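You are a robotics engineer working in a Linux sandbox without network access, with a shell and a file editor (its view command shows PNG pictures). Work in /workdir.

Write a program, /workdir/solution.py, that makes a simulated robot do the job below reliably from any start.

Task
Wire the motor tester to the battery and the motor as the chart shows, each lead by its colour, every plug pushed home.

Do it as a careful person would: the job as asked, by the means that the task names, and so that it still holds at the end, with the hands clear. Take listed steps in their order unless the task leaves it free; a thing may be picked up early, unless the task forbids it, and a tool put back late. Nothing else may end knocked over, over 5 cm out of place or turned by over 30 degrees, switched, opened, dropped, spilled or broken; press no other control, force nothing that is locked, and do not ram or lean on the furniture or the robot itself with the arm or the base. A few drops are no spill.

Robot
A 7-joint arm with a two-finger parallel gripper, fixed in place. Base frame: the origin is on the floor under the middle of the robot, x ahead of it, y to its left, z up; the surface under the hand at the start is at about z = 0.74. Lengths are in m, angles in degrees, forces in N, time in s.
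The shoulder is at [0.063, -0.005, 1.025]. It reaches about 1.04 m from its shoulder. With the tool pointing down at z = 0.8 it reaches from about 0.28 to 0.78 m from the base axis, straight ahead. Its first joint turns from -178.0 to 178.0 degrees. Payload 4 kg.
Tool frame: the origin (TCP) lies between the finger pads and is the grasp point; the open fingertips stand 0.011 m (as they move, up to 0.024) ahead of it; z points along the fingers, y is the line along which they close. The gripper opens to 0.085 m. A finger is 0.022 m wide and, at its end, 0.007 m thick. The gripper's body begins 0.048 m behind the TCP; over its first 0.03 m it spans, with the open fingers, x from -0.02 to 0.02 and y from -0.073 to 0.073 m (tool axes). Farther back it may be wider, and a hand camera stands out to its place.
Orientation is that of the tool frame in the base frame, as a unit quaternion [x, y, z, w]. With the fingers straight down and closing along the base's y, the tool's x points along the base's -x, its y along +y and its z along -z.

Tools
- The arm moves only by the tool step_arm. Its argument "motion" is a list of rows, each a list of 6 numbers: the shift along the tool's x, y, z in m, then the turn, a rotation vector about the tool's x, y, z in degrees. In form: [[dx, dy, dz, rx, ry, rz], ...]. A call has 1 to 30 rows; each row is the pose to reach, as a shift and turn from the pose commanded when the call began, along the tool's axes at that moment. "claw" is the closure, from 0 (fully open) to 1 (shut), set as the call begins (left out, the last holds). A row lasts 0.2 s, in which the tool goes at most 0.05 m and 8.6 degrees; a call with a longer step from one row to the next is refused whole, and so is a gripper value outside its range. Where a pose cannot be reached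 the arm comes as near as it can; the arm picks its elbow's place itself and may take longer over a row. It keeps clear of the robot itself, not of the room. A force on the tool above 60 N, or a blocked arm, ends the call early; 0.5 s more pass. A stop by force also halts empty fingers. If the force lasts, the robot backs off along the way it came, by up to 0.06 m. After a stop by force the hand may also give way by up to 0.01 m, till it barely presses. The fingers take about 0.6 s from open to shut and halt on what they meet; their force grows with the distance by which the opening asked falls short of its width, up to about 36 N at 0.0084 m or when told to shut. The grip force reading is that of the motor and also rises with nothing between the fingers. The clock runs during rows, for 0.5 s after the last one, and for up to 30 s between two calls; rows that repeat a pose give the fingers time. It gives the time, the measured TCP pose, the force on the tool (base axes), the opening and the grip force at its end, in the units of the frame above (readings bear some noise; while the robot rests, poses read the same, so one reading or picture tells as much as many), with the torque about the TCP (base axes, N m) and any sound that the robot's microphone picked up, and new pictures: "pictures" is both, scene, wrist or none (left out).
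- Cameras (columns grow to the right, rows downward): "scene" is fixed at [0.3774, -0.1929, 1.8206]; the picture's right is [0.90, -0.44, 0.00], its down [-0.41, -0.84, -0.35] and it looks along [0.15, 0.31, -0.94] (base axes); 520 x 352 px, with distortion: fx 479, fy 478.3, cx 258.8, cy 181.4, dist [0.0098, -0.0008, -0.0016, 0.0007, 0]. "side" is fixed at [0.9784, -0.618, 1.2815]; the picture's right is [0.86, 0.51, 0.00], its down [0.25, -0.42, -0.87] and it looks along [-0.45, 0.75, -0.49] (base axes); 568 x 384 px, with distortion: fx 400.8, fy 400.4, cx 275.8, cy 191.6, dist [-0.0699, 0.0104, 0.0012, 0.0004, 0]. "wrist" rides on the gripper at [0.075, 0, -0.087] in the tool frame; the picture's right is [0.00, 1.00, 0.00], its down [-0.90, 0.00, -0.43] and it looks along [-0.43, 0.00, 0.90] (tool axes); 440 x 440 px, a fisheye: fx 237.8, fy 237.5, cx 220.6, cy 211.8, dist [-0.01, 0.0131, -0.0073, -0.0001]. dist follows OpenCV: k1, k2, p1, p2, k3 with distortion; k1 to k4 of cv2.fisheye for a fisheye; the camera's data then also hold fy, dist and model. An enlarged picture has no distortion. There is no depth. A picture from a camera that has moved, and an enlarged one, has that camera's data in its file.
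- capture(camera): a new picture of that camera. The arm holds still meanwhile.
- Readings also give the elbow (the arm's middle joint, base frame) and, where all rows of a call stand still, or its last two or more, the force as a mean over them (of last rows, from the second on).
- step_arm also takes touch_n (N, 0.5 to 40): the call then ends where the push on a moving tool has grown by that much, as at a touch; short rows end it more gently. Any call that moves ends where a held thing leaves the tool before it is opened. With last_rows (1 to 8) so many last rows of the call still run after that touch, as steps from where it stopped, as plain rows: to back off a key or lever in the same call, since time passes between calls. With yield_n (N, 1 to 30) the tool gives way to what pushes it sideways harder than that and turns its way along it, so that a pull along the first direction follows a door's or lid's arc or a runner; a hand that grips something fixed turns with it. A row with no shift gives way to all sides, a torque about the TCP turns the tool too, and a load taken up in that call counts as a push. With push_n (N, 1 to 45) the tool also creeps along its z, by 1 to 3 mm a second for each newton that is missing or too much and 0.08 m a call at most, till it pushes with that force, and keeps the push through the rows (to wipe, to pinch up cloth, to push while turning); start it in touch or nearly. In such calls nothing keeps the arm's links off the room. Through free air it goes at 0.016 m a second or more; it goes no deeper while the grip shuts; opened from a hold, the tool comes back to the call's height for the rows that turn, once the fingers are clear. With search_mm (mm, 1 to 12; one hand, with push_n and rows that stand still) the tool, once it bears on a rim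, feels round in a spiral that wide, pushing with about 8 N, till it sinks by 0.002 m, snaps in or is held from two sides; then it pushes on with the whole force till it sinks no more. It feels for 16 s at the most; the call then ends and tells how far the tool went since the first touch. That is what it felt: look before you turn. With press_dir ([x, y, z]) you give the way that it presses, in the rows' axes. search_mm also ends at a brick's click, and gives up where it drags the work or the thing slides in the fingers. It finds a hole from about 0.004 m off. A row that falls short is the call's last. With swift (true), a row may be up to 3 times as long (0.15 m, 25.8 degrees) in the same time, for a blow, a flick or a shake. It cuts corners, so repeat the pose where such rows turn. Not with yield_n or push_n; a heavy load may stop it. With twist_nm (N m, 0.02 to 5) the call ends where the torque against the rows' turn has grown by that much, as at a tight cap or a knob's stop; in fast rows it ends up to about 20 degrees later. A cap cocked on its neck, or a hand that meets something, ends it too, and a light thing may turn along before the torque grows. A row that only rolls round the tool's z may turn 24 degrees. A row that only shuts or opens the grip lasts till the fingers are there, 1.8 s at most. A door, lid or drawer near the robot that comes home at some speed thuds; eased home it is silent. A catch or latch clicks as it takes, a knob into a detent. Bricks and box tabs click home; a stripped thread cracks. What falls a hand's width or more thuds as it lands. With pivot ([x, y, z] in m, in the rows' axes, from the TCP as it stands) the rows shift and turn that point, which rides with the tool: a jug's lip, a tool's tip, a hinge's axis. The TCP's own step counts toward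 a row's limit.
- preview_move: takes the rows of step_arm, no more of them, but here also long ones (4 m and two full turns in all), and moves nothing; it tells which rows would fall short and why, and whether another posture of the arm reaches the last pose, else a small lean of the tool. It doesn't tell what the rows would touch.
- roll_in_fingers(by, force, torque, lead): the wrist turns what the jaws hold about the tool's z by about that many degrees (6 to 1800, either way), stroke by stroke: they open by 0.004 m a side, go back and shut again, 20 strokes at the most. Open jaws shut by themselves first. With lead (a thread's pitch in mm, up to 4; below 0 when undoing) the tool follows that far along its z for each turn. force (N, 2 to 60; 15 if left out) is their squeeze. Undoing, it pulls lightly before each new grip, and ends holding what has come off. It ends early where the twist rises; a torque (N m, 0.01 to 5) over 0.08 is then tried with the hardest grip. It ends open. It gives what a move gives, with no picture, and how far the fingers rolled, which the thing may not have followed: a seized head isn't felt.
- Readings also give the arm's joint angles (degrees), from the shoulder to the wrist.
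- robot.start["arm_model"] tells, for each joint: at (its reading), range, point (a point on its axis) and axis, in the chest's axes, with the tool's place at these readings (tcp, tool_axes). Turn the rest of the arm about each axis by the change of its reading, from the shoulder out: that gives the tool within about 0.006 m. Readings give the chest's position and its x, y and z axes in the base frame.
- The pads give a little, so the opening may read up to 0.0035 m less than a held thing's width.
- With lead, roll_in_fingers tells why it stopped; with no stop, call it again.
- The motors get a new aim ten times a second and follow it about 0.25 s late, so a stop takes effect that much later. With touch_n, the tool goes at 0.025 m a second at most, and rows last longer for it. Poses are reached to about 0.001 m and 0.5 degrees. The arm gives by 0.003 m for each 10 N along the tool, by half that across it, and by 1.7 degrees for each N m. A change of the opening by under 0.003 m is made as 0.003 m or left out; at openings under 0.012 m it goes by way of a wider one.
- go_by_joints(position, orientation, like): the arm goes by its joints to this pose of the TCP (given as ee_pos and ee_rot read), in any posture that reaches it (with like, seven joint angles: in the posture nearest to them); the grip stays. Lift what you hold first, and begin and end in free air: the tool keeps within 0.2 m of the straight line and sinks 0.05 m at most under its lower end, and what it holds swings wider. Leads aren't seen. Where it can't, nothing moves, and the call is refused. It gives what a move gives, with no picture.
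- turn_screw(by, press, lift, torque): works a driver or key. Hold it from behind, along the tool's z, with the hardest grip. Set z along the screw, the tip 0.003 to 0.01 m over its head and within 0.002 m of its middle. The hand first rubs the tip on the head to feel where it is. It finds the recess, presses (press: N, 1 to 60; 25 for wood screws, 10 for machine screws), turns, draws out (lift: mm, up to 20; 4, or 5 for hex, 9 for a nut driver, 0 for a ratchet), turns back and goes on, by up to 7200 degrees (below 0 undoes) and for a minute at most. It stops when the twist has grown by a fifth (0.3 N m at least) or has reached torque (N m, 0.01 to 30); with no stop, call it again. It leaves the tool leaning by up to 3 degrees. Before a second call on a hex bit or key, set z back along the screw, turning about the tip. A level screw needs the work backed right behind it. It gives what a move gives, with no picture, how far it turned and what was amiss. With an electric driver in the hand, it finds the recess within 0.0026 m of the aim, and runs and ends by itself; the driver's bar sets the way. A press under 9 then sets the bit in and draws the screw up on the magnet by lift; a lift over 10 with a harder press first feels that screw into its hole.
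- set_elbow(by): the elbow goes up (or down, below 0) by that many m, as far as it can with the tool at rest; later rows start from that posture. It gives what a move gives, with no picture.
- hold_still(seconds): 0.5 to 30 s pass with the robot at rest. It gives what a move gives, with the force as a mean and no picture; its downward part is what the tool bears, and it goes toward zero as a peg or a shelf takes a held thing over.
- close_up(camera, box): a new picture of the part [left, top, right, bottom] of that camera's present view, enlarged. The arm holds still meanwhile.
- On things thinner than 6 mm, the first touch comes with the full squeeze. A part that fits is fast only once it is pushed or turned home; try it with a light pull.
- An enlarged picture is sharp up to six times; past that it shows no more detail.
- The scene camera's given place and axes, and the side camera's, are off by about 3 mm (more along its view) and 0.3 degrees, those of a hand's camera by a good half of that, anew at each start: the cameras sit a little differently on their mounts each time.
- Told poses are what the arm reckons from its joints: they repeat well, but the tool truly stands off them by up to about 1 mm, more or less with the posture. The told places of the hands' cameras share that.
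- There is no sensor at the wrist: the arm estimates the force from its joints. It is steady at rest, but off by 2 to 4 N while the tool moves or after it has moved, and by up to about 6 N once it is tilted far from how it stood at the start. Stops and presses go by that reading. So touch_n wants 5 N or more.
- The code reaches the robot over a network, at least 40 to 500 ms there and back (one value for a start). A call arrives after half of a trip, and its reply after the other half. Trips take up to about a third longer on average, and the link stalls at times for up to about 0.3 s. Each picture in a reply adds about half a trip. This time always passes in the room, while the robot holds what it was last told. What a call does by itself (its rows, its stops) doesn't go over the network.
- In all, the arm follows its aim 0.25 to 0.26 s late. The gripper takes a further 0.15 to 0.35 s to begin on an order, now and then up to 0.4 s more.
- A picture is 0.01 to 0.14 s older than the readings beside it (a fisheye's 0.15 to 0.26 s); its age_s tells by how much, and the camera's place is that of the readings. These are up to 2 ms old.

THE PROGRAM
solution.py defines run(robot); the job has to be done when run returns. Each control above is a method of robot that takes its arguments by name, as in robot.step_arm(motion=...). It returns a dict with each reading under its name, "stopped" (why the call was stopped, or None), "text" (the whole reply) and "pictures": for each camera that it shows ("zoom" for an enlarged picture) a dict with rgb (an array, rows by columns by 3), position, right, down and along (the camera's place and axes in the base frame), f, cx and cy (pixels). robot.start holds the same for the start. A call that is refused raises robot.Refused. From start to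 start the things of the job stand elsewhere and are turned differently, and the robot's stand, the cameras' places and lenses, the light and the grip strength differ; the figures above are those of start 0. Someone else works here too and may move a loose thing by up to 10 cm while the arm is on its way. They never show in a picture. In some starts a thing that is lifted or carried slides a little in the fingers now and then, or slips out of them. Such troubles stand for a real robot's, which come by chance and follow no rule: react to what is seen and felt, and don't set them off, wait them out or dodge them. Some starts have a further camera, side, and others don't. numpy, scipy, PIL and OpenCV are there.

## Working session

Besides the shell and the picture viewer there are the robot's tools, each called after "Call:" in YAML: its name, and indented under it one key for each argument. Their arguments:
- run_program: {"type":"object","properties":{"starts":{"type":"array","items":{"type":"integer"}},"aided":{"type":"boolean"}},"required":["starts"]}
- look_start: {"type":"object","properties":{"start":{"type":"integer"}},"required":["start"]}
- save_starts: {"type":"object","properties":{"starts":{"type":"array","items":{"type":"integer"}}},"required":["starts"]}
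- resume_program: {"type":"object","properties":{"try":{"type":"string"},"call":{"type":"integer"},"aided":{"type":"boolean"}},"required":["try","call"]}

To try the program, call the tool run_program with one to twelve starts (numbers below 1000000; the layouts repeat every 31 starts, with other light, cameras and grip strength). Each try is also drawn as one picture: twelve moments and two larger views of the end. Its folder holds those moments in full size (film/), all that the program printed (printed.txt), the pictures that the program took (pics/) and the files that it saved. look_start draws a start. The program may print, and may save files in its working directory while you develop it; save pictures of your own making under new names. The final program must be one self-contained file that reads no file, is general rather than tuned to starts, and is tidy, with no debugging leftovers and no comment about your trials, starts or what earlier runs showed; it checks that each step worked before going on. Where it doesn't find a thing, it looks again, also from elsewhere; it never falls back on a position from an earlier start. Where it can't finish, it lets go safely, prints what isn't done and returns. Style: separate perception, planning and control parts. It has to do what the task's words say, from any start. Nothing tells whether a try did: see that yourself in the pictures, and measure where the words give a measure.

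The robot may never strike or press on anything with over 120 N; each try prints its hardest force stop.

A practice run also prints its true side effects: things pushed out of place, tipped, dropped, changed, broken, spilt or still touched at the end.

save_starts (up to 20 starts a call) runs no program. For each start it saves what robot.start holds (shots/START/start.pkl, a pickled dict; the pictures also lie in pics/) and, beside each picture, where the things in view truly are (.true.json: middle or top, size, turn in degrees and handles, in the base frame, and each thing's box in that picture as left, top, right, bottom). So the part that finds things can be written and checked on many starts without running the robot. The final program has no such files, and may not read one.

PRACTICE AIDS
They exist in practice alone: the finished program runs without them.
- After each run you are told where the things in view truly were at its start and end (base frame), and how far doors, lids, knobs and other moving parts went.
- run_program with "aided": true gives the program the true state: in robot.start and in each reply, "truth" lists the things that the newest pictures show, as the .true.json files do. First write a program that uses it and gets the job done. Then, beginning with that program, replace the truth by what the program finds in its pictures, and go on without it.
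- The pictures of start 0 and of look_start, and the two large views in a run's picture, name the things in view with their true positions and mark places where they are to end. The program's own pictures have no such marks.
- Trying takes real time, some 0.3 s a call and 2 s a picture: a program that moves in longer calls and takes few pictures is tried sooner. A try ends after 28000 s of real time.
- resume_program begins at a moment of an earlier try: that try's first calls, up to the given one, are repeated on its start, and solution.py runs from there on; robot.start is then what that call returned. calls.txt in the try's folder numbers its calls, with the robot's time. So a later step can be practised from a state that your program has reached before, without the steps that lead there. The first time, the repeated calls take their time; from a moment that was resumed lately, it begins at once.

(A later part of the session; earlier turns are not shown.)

View /workdir/tmp/a.png

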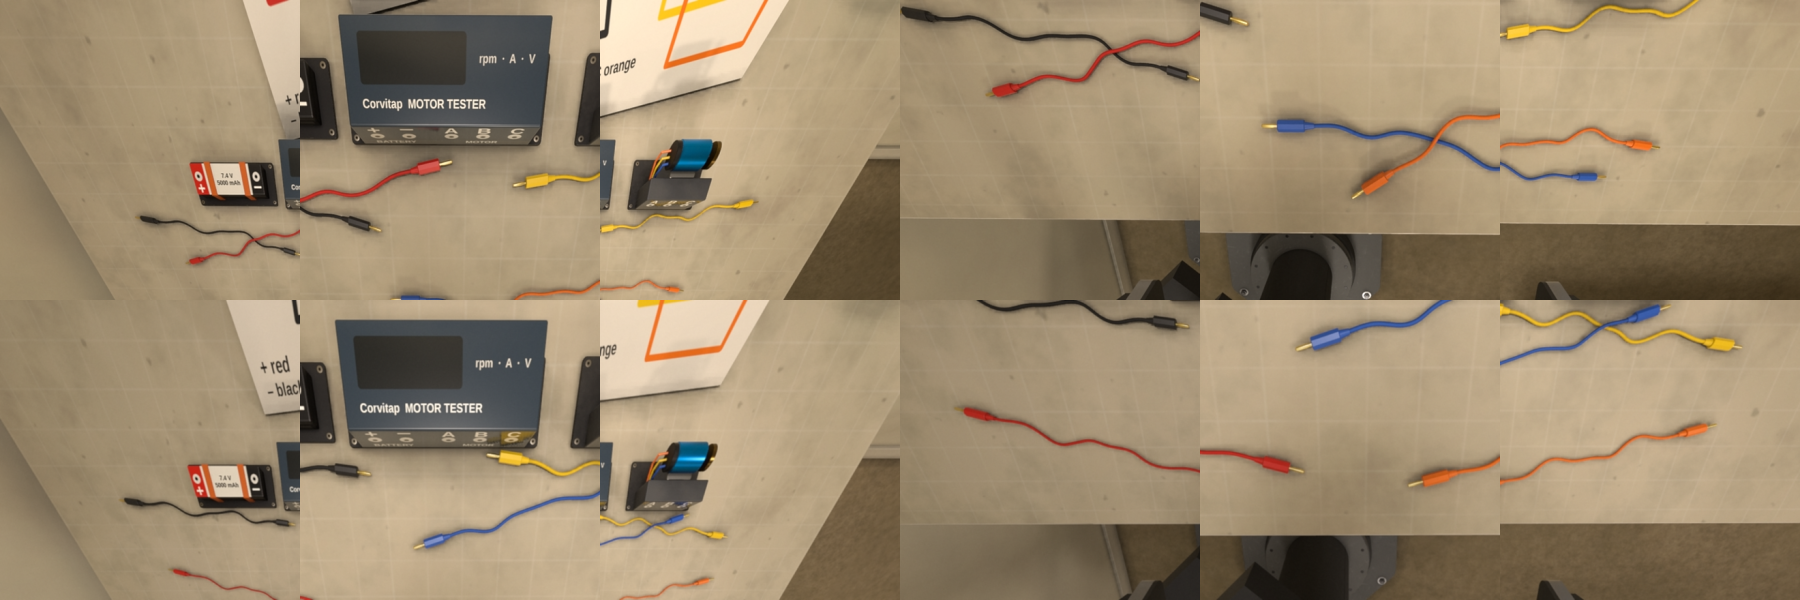

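```bash
cd /workdir && ls -la . src dev tmp runs | head -120 && cat src/00_head.py
```

```text
.:
total 60
drwxr-xr-x  9 agent agent  4096 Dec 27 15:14 .
drwxr-xr-x 22 root  root   4096 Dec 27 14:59 ..
drwxr-xr-x  2 agent agent  4096 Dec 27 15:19 dev
drwxr-xr-x  2 agent agent  4096 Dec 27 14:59 pics
drwxr-xr-x 16 agent agent  4096 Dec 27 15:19 runs
drwxr-xr-x 33 agent agent  4096 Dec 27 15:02 shots
-rw-r--r--  1 agent agent 16404 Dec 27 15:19 solution.py
drwxr-xr-x  2 agent agent  4096 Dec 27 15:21 src
drwxr-xr-x  3 agent agent  4096 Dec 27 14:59 start0
drwxr-xr-x  2 agent agent  4096 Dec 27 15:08 tmp

dev:
total 60
drwxr-xr-x 2 agent agent  4096 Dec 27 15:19 .
drwxr-xr-x 9 agent agent  4096 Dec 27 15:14 ..
-rw-r--r-- 1 agent agent 13795 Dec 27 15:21 base.py
-rw-r--r-- 1 agent agent  1554 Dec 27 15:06 cam.py
-rw-r--r-- 1 agent agent   821 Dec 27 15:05 e1.py
-rw-r--r-- 1 agent agent  1676 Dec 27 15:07 e2.py
-rw-r--r-- 1 agent agent  1502 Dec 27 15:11 e3.py
-rw-r--r-- 1 agent agent  2507 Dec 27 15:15 e4.py
-rw-r--r-- 1 agent agent   467 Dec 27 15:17 e5.py
-rw-r--r-- 1 agent agent  3254 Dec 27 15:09 lib0.py
-rw-r--r-- 1 agent agent  2609 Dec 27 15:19 survey.py
-rw-r--r-- 1 agent agent   784 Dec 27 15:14 t_kin.py

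runs:
total 64
drwxr-xr-x 16 agent agent 4096 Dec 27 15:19 .
drwxr-xr-x  9 agent agent 4096 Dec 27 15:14 ..
drwxr-xr-x  4 agent agent 4096 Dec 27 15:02 003_start0
drwxr-xr-x  4 agent agent 4096 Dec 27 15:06 004_start0
drwxr-xr-x  4 agent agent 4096 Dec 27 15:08 005_start0
drwxr-xr-x  4 agent agent 4096 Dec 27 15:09 006_start0
drwxr-xr-x  4 agent agent 4096 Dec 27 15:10 007_start0
drwxr-xr-x  4 agent agent 4096 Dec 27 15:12 008_start0
drwxr-xr-x  4 agent agent 4096 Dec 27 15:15 009_start0
drwxr-xr-x  4 agent agent 4096 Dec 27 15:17 010_start0
drwxr-xr-x  4 agent agent 4096 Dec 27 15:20 011_start0
drwxr-xr-x  4 agent agent 4096 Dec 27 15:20 011_start12
drwxr-xr-x  4 agent agent 4096 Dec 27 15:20 011_start19
drwxr-xr-x  4 agent agent 4096 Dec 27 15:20 011_start29
drwxr-xr-x  4 agent agent 4096 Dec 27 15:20 011_start3
drwxr-xr-x  4 agent agent 4096 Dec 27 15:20 011_start8

src:
total 28
drwxr-xr-x 2 agent agent 4096 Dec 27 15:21 .
drwxr-xr-x 9 agent agent 4096 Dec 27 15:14 ..
-rw-r--r-- 1 agent agent 3294 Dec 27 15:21 00_head.py
-rw-r--r-- 1 agent agent 3048 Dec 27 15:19 10_kin.py
-rw-r--r-- 1 agent agent 2616 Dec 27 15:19 20_view.py
-rw-r--r-- 1 agent agent 4837 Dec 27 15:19 21_rings.py

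tmp:
total 9428
drwxr-xr-x 2 agent agent    4096 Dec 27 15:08 .
drwxr-xr-x 9 agent agent    4096 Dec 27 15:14 ..
-rw-r--r-- 1 agent agent 1155108 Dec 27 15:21 a.png
-rw-r--r-- 1 agent agent     560 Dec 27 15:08 lg.py
-rw-r--r-- 1 agent agent 3288134 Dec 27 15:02 sc0.png
-rw-r--r-- 1 agent agent 3318470 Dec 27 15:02 sc12.png
-rw-r--r-- 1 agent agent 1858566 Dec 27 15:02 sc24.png
-rw-r--r-- 1 agent agent     257 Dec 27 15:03 sh.py
-rw-r--r-- 1 agent agent     588 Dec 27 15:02 sheet.py
-rw-r--r-- 1 agent agent    1008 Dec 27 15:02 stat.py
"""Wire the motor tester to the battery and to the motor, as the chart shows.

Parts: geometry and models, perception, planning, control, and the job itself.
Lengths are in metres and angles in degrees.
"""
import itertools
import math
from typing import NamedTuple

import cv2
import numpy as np
from scipy.optimize import least_squares
from scipy.spatial.transform import Rotation

MM = 0.001
UP = np.array([0.0, 0.0, 1.0])
TABLE = 0.74
COLOURS = ("red", "orange", "yellow", "blue", "black")

# A plug, measured along its axis from the front of its body.
PLUG_RADIUS = 5.7 * MM
PIN_LENGTH = 16 * MM
BODY_LENGTH = 27.5 * MM
SLEEVE_END = -36.5 * MM
CABLE_RADIUS = 2 * MM

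# The finger pads, in the tool frame, when nearly shut.
PAD_END = 23.5 * MM
PAD_HALF_WIDTH = 11 * MM
FULL_OPENING = 85 * MM

# The devices in their own frames (mm): x to the right, y to the back, z up from the table.
# "blocks" are boxes (x0, x1, y0, y1, height) that hold the device.
DEVICES = {
    "tester": dict(sockets=[(-82, 0, 34), (-47, 0, 34), (0, 0, 34), (35, 0, 34), (70, 0, 34)], inward=(0, 1, 0),
                   blocks=[(-104, 92, 0, 81, 62), (-119, 108, -2, 83, 5)]),
    "motor": dict(sockets=[(-35, 0, 34), (0, 0, 34), (35, 0, 34)], inward=(0, 1, 0),
                  blocks=[(-56, 56, 0, 31, 62), (-50, 42, 30, 77, 94), (-71, 71, -2, 79, 5)]),
    "battery": dict(sockets=[(-57, 0, 30), (57, 0, 30)], inward=(0, 0, -1),
                    blocks=[(-70, 70, -29, 21, 30), (-86, 86, -39, 32, 5)]),
}
RING_RADIUS = 7.5 * MM


class Trouble(Exception):
    """A step did not work."""


# ======================================================================================
# Geometry and models
# ======================================================================================

class Pose(NamedTuple):
    p: np.ndarray
    R: np.ndarray

    def apply(self, points):
        return self.p + np.asarray(points) @ self.R.T

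    def local(self, points):
        return (np.asarray(points) - self.p) @ self.R

    def shifted(self, by):
        return Pose(self.p + by, self.R)


def unit(v):
    return np.asarray(v, float) / np.linalg.norm(v, axis=-1, keepdims=True)


def level(heading):
    return np.array([math.cos(math.radians(heading)), math.sin(math.radians(heading)), 0.0])


def heading_of(v):
    return math.degrees(math.atan2(v[1], v[0]))


def wrap(angle):
    return (angle + 180) % 360 - 180


def on_table(x, y, heading, z):
    return Pose(np.array([x, y, z]), np.column_stack([level(heading), level(heading + 90), UP]))


def hand_axes(heading, tilt, lean=0.0):
    """Tool axes: camera side to the heading, fingertips tilted that way, then leaned sideways."""
    return Rotation.from_euler("ZXY", [heading, 180 + lean, tilt], degrees=True).as_matrix()


def turn_between(a, b):
    return Rotation.from_matrix(a.T @ b).as_rotvec(degrees=True)


def straight(a, b, step=0.03, turn=7.0):
    """Poses after a, up to b."""
    w = turn_between(a.R, b.R)
    n = max(1, math.ceil(np.linalg.norm(b.p - a.p) / step), math.ceil(np.linalg.norm(w) / turn))
    return [Pose(a.p + (b.p - a.p) * k / n, a.R @ Rotation.from_rotvec(w * k / n, degrees=True).as_matrix())
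            for k in range(1, n + 1)]


def grid(*axes):
    return np.array(list(itertools.product(*axes)), float)
```

```bash
cd /workdir && cat src/10_kin.py src/20_view.py src/21_rings.py
```

```text
class Kinematics:
    """Forward and inverse kinematics of the arm, for batches of postures (degrees)."""

    def __init__(self, start):
        model = start["arm_model"]
        chest = np.array(start["chest position"])
        axes = np.array(start["chest axes"]).T
        self.zero = np.array(model["at"])
        self.low, self.high = np.array(model["range"]).T
        self.points = chest + np.array(model["point"]) @ axes.T
        self.axes = np.array([unit(axes @ a) for a in model["axis"]])
        self.tcp = chest + axes @ model["tcp"]
        self.tool = axes @ np.array(model["tool_axes"]).T
        self.skew = np.array([np.cross(np.eye(3), a) for a in self.axes])

    def forward(self, q):
        """Tool position, tool axes, joint points and joint axes."""
        angle = np.radians(q - self.zero)[:, :, None, None]
        turns = np.eye(3) + np.sin(angle) * self.skew + (1 - np.cos(angle)) * (self.skew @ self.skew)
        R, t = np.tile(np.eye(3), (len(q), 1, 1)), np.zeros((len(q), 3))
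        points, axes = np.zeros((2, len(q), 7, 3))
        for j in range(7):
            points[:, j], axes[:, j] = R @ self.points[j] + t, R @ self.axes[j]
            R = R @ turns[:, j]
            t = points[:, j] - R @ self.points[j]
        return R @ self.tcp + t, R @ self.tool, points, axes

    def solve(self, q, p, R, rounds):
        """Least-motion steps to the pose; gives the postures and whether they reach it."""
        for k in range(rounds + 1):
            at, tool, points, axes = self.forward(q)
            error = np.hstack([p - at, 0.3 * Rotation.from_matrix(R @ tool.transpose(0, 2, 1)).as_rotvec()])
            if k == rounds:
                return q, np.linalg.norm(error, axis=1) < 0.002
            J = np.concatenate([np.cross(axes, at[:, None] - points), 0.3 * axes], axis=2)
            J *= np.clip(self.margin(q) / 20, 0.15, 1)[:, :, None]
            gram = J.transpose(0, 2, 1) @ J + 1e-4 * np.eye(6)
            step = np.degrees(J @ np.linalg.solve(gram, error[:, :, None]))[:, :, 0]
            step *= np.clip(self.margin(q) / 20, 0.15, 1)
            step /= np.maximum(1, np.abs(step).max(axis=1, keepdims=True) / 25)
            q = np.clip(q + step, self.low, self.high)

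    def margin(self, q):
        return np.minimum(q - self.low, self.high - q)

    def postures(self, p, R):
        """Postures that reach the pose, with the elbow and the wrist set in different ways."""
        azimuth = math.degrees(math.atan2(p[1], p[0] - self.points[0, 0]))
        seeds = np.array([[azimuth + 0.6 * swing, 40, swing, 90, roll, bend, spin]
                          for swing in (0, -35, 35, -70, 70)
                          for roll, bend in ((-0.7 * swing, 60), (math.copysign(180, swing) - 0.7 * swing, -60))
                          for spin in (-120, 0, 120)], float)
        q, reached = self.solve(np.clip(seeds, self.low + 10, self.high - 10), p, R, 25)
        q = q[reached]
        return q[[k for k in range(len(q)) if not (np.abs(q[:k] - q[k]).max(axis=1) < 15).any()]]


# ======================================================================================
# Perception
# ======================================================================================

class View:
    """A picture with its camera; the camera's frame has x to the right, y down, z ahead."""

    def __init__(self, picture):
        self.rgb = np.asarray(picture["rgb"])
        self.pose = Pose(np.array(picture["position"], float),
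                         Rotation.from_matrix(np.column_stack([picture[k] for k in ("right", "down", "along")])).as_matrix())
        self.focal = np.array([picture["f"], picture.get("fy", picture["f"])], float)
        self.centre = np.array([picture["cx"], picture["cy"]], float)
        self.fisheye = picture.get("model") == "fisheye"
        self.dist = picture.get("dist")

    def pixels(self, local):
        """Pixels of points that are given in the camera's frame."""
        xy, z = local[..., :2], local[..., 2:]
        if self.fisheye:
            r = np.maximum(np.linalg.norm(xy, axis=-1, keepdims=True), 1e-9)
            angle = np.arctan2(r, z)
            xy = xy / r * angle * np.polyval([*self.dist[::-1], 1], angle ** 2)
        else:
            xy = xy / np.maximum(z, 1e-6)
            if self.dist is not None:
                xy = xy * np.polyval([self.dist[1], self.dist[0], 1], (xy ** 2).sum(axis=-1, keepdims=True))
        return self.centre + self.focal * xy

    def project(self, points):
        return self.pixels(self.pose.local(points))

    def inside(self, pixels, border=1):
        return ((pixels >= border) & (pixels < np.array(self.rgb.shape[1::-1]) - 1 - border)).all(axis=-1)

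    def on_plane(self, pixels, z):
        """Where the rays of an undistorted picture meet the level z."""
        xy = (np.asarray(pixels, float) - self.centre) / self.focal
        rays = np.concatenate([xy, np.ones_like(xy[..., :1])], axis=-1) @ self.pose.R.T
        return self.pose.p + rays * (z - self.pose.p[2]) / np.minimum(rays[..., 2:], -1e-6)


def sample(image, pixels):
    """Bilinear samples at pixels of any shape."""
    flat = np.asarray(pixels, np.float32).reshape(-1, 2)
    padded = np.zeros((-(-len(flat) // 1024) * 1024, 2), np.float32)
    padded[:len(flat)] = flat
    values = cv2.remap(image, padded.reshape(-1, 1024, 2), None, cv2.INTER_LINEAR, borderMode=cv2.BORDER_REPLICATE)
    return values.reshape(-1, *image.shape[2:])[:len(flat)].reshape(*np.shape(pixels)[:-1], *image.shape[2:])


def disc(radius):
    size = 2 * max(1, round(radius)) + 1
    return cv2.getStructuringElement(cv2.MORPH_ELLIPSE, (size, size))


# ---- Sockets and devices ---------------------------------------------------------------

class Ring(NamedTuple):
    view: View
    pixel: np.ndarray
    point: np.ndarray
    redness: float


def ring_outline(white, hole, radius):
    """The ellipse round a dark spot that has a white ring of about that radius, or None."""
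    angles = np.linspace(0, 2 * np.pi, 48, endpoint=False)
    rays = np.column_stack([np.cos(angles), np.sin(angles)])
    reach = np.linspace(0, 1.7 * radius, 70)
    profiles = sample(white, hole + rays[:, None] * reach[:, None])
    outline = []
    for ray, profile in zip(rays, profiles):
        fallen = np.flatnonzero((profile < 0.8 * np.maximum.accumulate(profile))
                                & (np.maximum.accumulate(profile) > 1.15 * profile[0] + 5))
        if len(fallen):
            top = profile[:fallen[0]].argmax()
            half = (profile[top] + profile[fallen[0]:fallen[0] + 8].min()) / 2
            k = top + np.argmax(profile[top:] < half)
            outline.append(hole + ray * np.interp(half, profile[[k, k - 1]], reach[[k, k - 1]]))
    outline = kept = np.array(outline, np.float32)
    for tolerance in (0.2, 0.1, 0.06, 0.05):
        if len(kept) < 32:
            return None
        centre, axes, angle = cv2.fitEllipse(kept)
        half_axes = np.maximum(np.array(axes) / 2, 1e-3)
        offsets = (outline - centre) @ on_table(0, 0, angle, 0).R[:2, :2] / half_axes
        kept = outline[np.abs(np.linalg.norm(offsets, axis=1) - 1) < tolerance]
    if len(kept) < 36 or np.linalg.norm(hole - centre) > 0.25 * half_axes.max():
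        return None
    return np.array(centre), half_axes


def find_rings(view):
    """The white rings of the sockets in an enlarged picture."""
    height = TABLE + DEVICES["tester"]["sockets"][0][2] * MM

    def expected_radius(pixel):
        return view.focal[0] * RING_RADIUS / view.pose.local(view.on_plane(pixel, height))[2]

    white = cv2.GaussianBlur(view.rgb.min(axis=2).astype(np.float32), (0, 0), 0.7)
    radius = np.clip(expected_radius(np.array(white.shape[::-1]) / 2), 6, 60)
    smooth = cv2.GaussianBlur(white, (0, 0), radius / 12)
    pits = cv2.morphologyEx(smooth, cv2.MORPH_CLOSE, disc(0.55 * radius)) - smooth
    pits = cv2.GaussianBlur(pits, (0, 0), radius / 10)
    rows, cols = np.nonzero((pits > 14) & (pits == cv2.dilate(pits, disc(0.4 * radius))))
    rings = []
    for k in np.argsort(-pits[rows, cols])[:150]:
        hole = np.array([cols[k], rows[k]], float)
        radius = expected_radius(hole)
        found = ring_outline(white, hole, radius) if radius > 5 and view.inside(hole, radius) else None
        if found is None or not 0.75 < found[1].max() / radius < 1.3:
            continue
        if all(np.linalg.norm(found[0] - ring.pixel) > radius for ring in rings):
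            around = found[0] + 1.3 * found[1].max() * unit(grid((-1, -0.4, 0.4, 1), (-1, -0.4, 0.4, 1)))
            red, green, _ = np.median(sample(view.rgb, around), axis=0)
            rings.append(Ring(view, found[0], view.on_plane(found[0], height), (red - green) / (red + green + 20)))
    return rings


def socket_places(name):
    return np.array(DEVICES[name]["sockets"], float) * MM


def match_device(name, rings, needed):
    """The device's pose from the spacing of its sockets, and the rings that are left over."""
    model, best = socket_places(name), None
    points = np.array([ring.point for ring in rings]).reshape(-1, 3) * [1, 1, 0]
    for (i, first), (j, second) in itertools.permutations(enumerate(rings), 2):
        span = points[j] - points[i]
        if name == "battery":
            plausible = first.redness > second.redness + 0.2
        else:
            plausible = np.cross(points[i] - first.view.pose.p, span)[2] < 0
        for a, b in itertools.combinations(range(len(model)), 2):
            if not plausible or abs(np.linalg.norm(span) / (model[b, 0] - model[a, 0]) - 1) > 0.07:
                continue
            origin = (points[i] + points[j]) / 2 - unit(span) * (model[a, 0] + model[b, 0]) / 2
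            pose = on_table(*origin[:2], heading_of(span), TABLE)
            gaps = np.linalg.norm((pose.apply(model) * [1, 1, 0])[:, None] - points, axis=2)
            misses = np.minimum(gaps.min(axis=1), 5 * MM)
            if (misses < 5 * MM).sum() >= needed and (best is None or misses.sum() < best[0]):
                best = misses.sum(), pose, [r for r, gap in zip(rings, gaps.min(axis=0)) if gap > 12 * MM]
    return (None, rings) if best is None else best[1:]


def match_devices(rings):
    """Rough poses of the three devices, or None."""
    poses = {}
    for name, needed in (("tester", 4), ("battery", 2), ("motor", 3)):
        poses[name], rings = match_device(name, rings, needed)
        if poses[name] is None:
            return None
    return poses
```

```bash
cd /workdir && cat dev/lib0.py dev/survey.py tmp/sheet.py tmp/lg.py; cat shots/0/pics/*scene*.true.json 2>/dev/null | head -150; ls shots/0 shots/0/pics
```

```text
import math, pickle, time
import numpy as np, cv2
from scipy.spatial.transform import Rotation as Rot

def unit(v):
    v=np.asarray(v,float); return v/np.linalg.norm(v)
def rot(axis,deg): return Rot.from_rotvec(unit(axis)*np.radians(deg)).as_matrix()
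UP=np.array([0,0,1.])
def frame(heading,tilt):
    """tool frame: x (camera side) towards heading, fingers leaning by tilt towards heading"""
    h=np.array([math.cos(math.radians(heading)),math.sin(math.radians(heading)),0]);t=math.radians(tilt)
    z=h*math.sin(t)-UP*math.cos(t);x=h*math.cos(t)+UP*math.sin(t)
    return np.column_stack([x,np.cross(z,x),z])
class Arm:
    def __init__(s,robot):
        s.r=robot;s.take(robot.start);s.n=0;s.log=[];s.cams={}
    def take(s,r):
        if 'ee_pos' in r:
            s.p=np.array(r['ee_pos']);s.R=Rot.from_quat(r['ee_rot']).as_matrix();s.q=np.array(r['joint angles']);s.last=r
        return r
    def show(s,tag=''):
        r=s.last;print(tag,'t',r['clock'],'p',r['ee_pos'],'q',r['joint angles'],'F',r['contact_force'],r.get('mean force'),'T',r['torque'],'w',r['width'],r['grasp_force'],'STOP:'+r['stopped'] if r['stopped'] else '')
    def move(s,p,R=None,step=0.03,turn=7.,hold=0,**kw):
        R=s.R if R is None else R
        while True:
            d=s.R.T@(np.asarray(p)-s.p);w=np.degrees(Rot.from_matrix(s.R.T@R).as_rotvec())
            n=max(1,math.ceil(np.linalg.norm(d)/step),math.ceil(np.linalg.norm(w)/turn))
            rows=[list(np.r_[d,w]*k/n) for k in range(1,min(n,30-hold)+1)];rows+=[rows[-1]]*hold
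            r=s.take(s.r.step_arm(motion=rows,**kw))
            if n<=30-hold or r['stopped']: return r
    def grip(s,w):
        return s.take(s.r.step_arm(motion=[[0]*6],claw=float(np.clip(1-w/0.085,0,1))))
    def joints(s,p,R,like=None):
        kw={} if like is None else dict(like=list(map(float,like)))
        return s.take(s.r.go_by_joints(position=list(map(float,p)),orientation=list(Rot.from_matrix(R).as_quat()),**kw))
    def zoom(s,cam,box,tag=''):
        z=s.r.close_up(camera=cam,box=[int(b) for b in box])['pictures']['zoom'];z=dict(z,tp=s.p,tR=s.R,tag=tag,q=s.q);s.log.append(z);return z
    def cap(s,cam,tag=''):
        z=s.r.capture(camera=cam)['pictures'][cam];z=dict(z,tp=s.p,tR=s.R,tag=tag,q=s.q);s.log.append(z);return z
    def zoom_at(s,cam,P,half,tag=''):
        if cam not in s.cams: s.cams[cam]=(s.r.capture(camera=cam)['pictures'][cam],s.p,s.R)
        c,p0,R0=s.cams[cam]
        if cam=='wrist': P=p0+R0@(s.R.T@(P-s.p))
        u,v=project(c,P);H,W=c['rgb'].shape[:2];hx=half*W/H
        u=np.clip(u,hx,W-hx);v=np.clip(v,half,H-half)
        return s.zoom(cam,[u-hx,v-half,u+hx,v+half],tag)
    def save(s): pickle.dump(s.log,open('log.pkl','wb'))
def project(c,P):
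    d=np.asarray(P)-c['position'];x,y,z=d@c['right'],d@c['down'],d@c['along']
    if c.get('model')=='fisheye':
        r=np.hypot(x,y);t=np.arctan2(r,z);k=c['dist'];td=t*(1+k[0]*t**2+k[1]*t**4+k[2]*t**6+k[3]*t**8);s=td/np.maximum(r,1e-9)
        return c['cx']+c['f']*x*s,c['cy']+c['fy']*y*s
    x,y=x/z,y/z
    if 'dist' in c:
        k1,k2,p1,p2,k3=c['dist'];r2=x*x+y*y;g=1+k1*r2+k2*r2**2+k3*r2**3
        x,y=x*g+2*p1*x*y+p2*(r2+2*x*x),y*g+p1*(r2+2*y*y)+2*p2*x*y
    return c['cx']+c['f']*x,c['cy']+c.get('fy',c['f'])*y
import pickle
def run(robot):
    K=Kinematics(robot.start);st={'q':np.array(robot.start['joint angles'])};log=[]
    tool=Pose(np.array(robot.start['ee_pos']),Rotation.from_quat(robot.start['ee_rot']).as_matrix())
    W=View(robot.start['pictures']['wrist']);mount=Pose(tool.local(W.pose.p),tool.R.T@W.pose.R)
    def go(cam,R):
        p=cam-R@mount.p;Q=K.postures(p,R);Q=Q[K.margin(Q).min(axis=1)>4] if len(Q) else Q
        if not len(Q): print('unreachable',p);return False
        q=Q[(np.abs(Q-st['q']).max(axis=1)+np.abs(Q[:,2])).argmin()]
        try: r=robot.go_by_joints(position=p.tolist(),orientation=Rotation.from_matrix(R).as_quat().tolist(),like=q.tolist())
        except robot.Refused as e: print('refused',e);return False
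        st['q']=np.array(r['joint angles']);st['cam']=Pose(cam,R@mount.R);return True
    def zoom(box,tag):
        z=robot.close_up(camera='wrist',box=[int(b) for b in box])['pictures']['zoom'];log.append(dict(z,tag=tag));return View(z)
    def at(P,half,tag):
        u,v=np.clip(W.pixels(st['cam'].local(P)),half,440-half);return zoom([u-half,v-half,u+half,v+half],tag)
    rings=[];poses=None
    for az in (20,55,-15):
        go(level(az)*0.3+UP*1.14,hand_axes(az+180,-30))
        raw=robot.capture(camera='wrist')['pictures']['wrist'];log.append(dict(raw,tag='raw'))
        for v in (70,150):
            for u in (50,130,210,290):
                rings+=find_rings(zoom([u,v,u+100,v+100],'look'))
        poses=match_devices(rings);print(az,len(rings),poses is not None)
        if poses: break
    if poses:
      for name in ('motor','tester','battery'):
        P=poses[name];C=P.apply(socket_places(name).mean(0));hd=heading_of(P.R[:,1])
        for off in (-20,20):
            look=level(hd+off)*math.sin(math.radians(42))-UP*math.cos(math.radians(42))
            if go(C-look*0.26,hand_axes(hd+off+180,-25)): at(C,{'motor':60,'tester':90,'battery':75}[name],name)
      T=poses['tester'];hd=heading_of(T.R[:,1])
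      if go(T.apply([0,-0.2,0.38]),hand_axes(hd+180,-40)): at(T.apply([0,0.22,0.13]),115,'chart')
      for name in ('battery','tester','motor'):
        P=poses[name];C=P.apply(socket_places(name).mean(0));hd=heading_of(P.R[:,1])
        look=level(hd)*math.sin(math.radians(35))-UP*math.cos(math.radians(35))
        if go(C-look*0.28,hand_axes(hd,35)): at(C,{'motor':60,'tester':90,'battery':75}[name],name)
      hd=heading_of(T.R[:,1])
      if go(T.apply([0,-0.11,0.45]),hand_axes(hd,0)):
        for y in (-0.04,-0.22):
            for x in (-0.27,0,0.27): at(T.apply([x,y,0]),72,'over')
    pickle.dump(log,open('log.pkl','wb'))
import cv2,numpy as np,pickle,sys
def sheet(ims,cols,path,w=None):
    H=max(i.shape[0] for i in ims);W=max(i.shape[1] for i in ims)
    rows=(len(ims)+cols-1)//cols
    o=np.zeros((H*rows,W*cols,3),np.uint8)
    for k,i in enumerate(ims):
        o[(k//cols)*H:(k//cols)*H+i.shape[0],(k%cols)*W:(k%cols)*W+i.shape[1]]=i
    cv2.imwrite(path,o)
if __name__=='__main__':
  for a in (0,12,24):
    ims=[]
    for s in range(a,min(a+12,31)):
        i=cv2.imread(f'shots/{s}/pics/000_scene.png');cv2.putText(i,str(s),(5,20),0,0.7,(0,0,255),2);ims.append(i)
    sheet(ims,3,f'tmp/sc{a}.png')
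import sys,cv2,pickle,glob
sys.path.insert(0,'/workdir/tmp')
from sheet import sheet
run=glob.glob('/workdir/runs/%03d_*'%int(sys.argv[1]))[0];cols=int(sys.argv[2]);size=int(sys.argv[3])
L=pickle.load(open(run+'/log.pkl','rb'));idx=eval(sys.argv[4]) if len(sys.argv)>4 else range(len(L))
ims=[]
for k in idx:
    i=L[k]['rgb'][:,:,::-1];h,w=i.shape[:2];i=i[:,(w-h)//2:(w-h)//2+h];i=cv2.resize(i,(size,size),interpolation=cv2.INTER_AREA)
    cv2.putText(i,f"{k} {L[k].get('tag','')}",(5,15),0,0.5,(0,255,0),1);ims.append(i)
sheet(ims,cols,'/workdir/tmp/a.png')
{"time_s": 0.0, "things": [{"name": "black lead", "centre": [0.402, 0.378, 0.743], "corners": [[0.491, 0.269, 0.746], [0.491, 0.269, 0.746], [0.313, 0.488, 0.746], [0.313, 0.488, 0.746]], "top_z": 0.746, "box": [117, 111, 217, 154]}, {"name": "black plug", "centre": [0.297, 0.506, 0.746], "size": [0.011, 0.011, 0.052], "yaw": 66.0, "tilt": 90, "foot_top_z": [0.74, 0.751], "box": [102, 103, 119, 113]}, {"name": "black plug", "centre": [0.506, 0.25, 0.746], "size": [0.011, 0.011, 0.052], "yaw": 142.0, "tilt": 90, "foot_top_z": [0.74, 0.751], "box": [217, 153, 236, 162]}, {"name": "red lead", "centre": [0.311, 0.317, 0.743], "corners": [[0.411, 0.203, 0.746], [0.411, 0.203, 0.746], [0.215, 0.433, 0.746], [0.215, 0.433, 0.746]], "top_z": 0.746, "box": [87, 144, 198, 190]}, {"name": "red plug", "centre": [0.2, 0.451, 0.746], "size": [0.011, 0.011, 0.052], "yaw": -143.0, "tilt": 90, "foot_top_z": [0.74, 0.751], "box": [70, 137, 89, 146]}, {"name": "red plug", "centre": [0.426, 0.185, 0.746], "size": [0.011, 0.011, 0.052], "yaw": 46.0, "tilt": 90, "foot_top_z": [0.74, 0.751], "box": [197, 190, 217, 199]}, {"name": "blue lead", "centre": [0.682, 0.088, 0.743], "corners": [[0.571, 0.154, 0.746], [0.793, 0.023, 0.746], [0.793, 0.023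, 0.746], [0.571, 0.154, 0.746]], "top_z": 0.746, "box": [269, 180, 377, 190]}, {"name": "blue plug", "centre": [0.55, 0.166, 0.746], "size": [0.011, 0.011, 0.052], "yaw": -128.0, "tilt": 90, "foot_top_z": [0.74, 0.751], "box": [247, 177, 269, 183]}, {"name": "blue plug", "centre": [0.812, 0.009, 0.746], "size": [0.011, 0.011, 0.052], "yaw": 64.0, "tilt": 90, "foot_top_z": [0.74, 0.751], "box": [376, 186, 398, 193]}, {"name": "yellow lead", "centre": [0.629, 0.018, 0.743], "corners": [[0.533, 0.103, 0.746], [0.726, -0.068, 0.746], [0.726, -0.068, 0.746], [0.533, 0.103, 0.746]], "top_z": 0.746, "box": [264, 205, 372, 235]}, {"name": "yellow plug", "centre": [0.515, 0.119, 0.746], "size": [0.011, 0.011, 0.052], "yaw": -133.0, "tilt": 90, "foot_top_z": [0.74, 0.751], "box": [242, 200, 264, 207]}, {"name": "yellow plug", "centre": [0.744, -0.084, 0.746], "size": [0.011, 0.011, 0.052], "yaw": -131.0, "tilt": 90, "foot_top_z": [0.74, 0.751], "box": [372, 233, 394, 241]}, {"name": "orange lead", "centre": [0.769, -0.009, 0.743], "corners": [[0.846, -0.112, 0.746], [0.846, -0.112, 0.746], [0.69, 0.093, 0.746], [0.69, 0.093, 0.746]], "top_z": 0.746, "box": [325, 180, 427, 229]}, {"name": "orange plug", "centre": [0.676, 0.113, 0.746], "size": [0.011, 0.011, 0.052], "yaw": -109.0, "tilt": 90, "foot_top_z": [0.74, 0.751], "box": [305, 171, 325, 182]}, {"name": "orange plug", "centre": [0.861, -0.131, 0.746], "size": [0.011, 0.011, 0.052], "yaw": -148.0, "tilt": 90, "foot_top_z": [0.74, 0.751], "box": [426, 227, 449, 238]}, {"name": "wiring chart", "centre": [0.734, 0.379, 0.873], "size": [0.42, 0.193, 0.265], "yaw": -40.0, "tilt": 0, "foot_top_z": [0.74, 1.005], "box": [197, -1, 398, 131]}]}shots/0:
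pics
start.pkl

shots/0/pics:
000_scene.json
000_scene.png
000_scene.true.json
000_side.json
000_side.png
000_side.true.json
000_wrist.json
000_wrist.png
000_wrist.true.json
```

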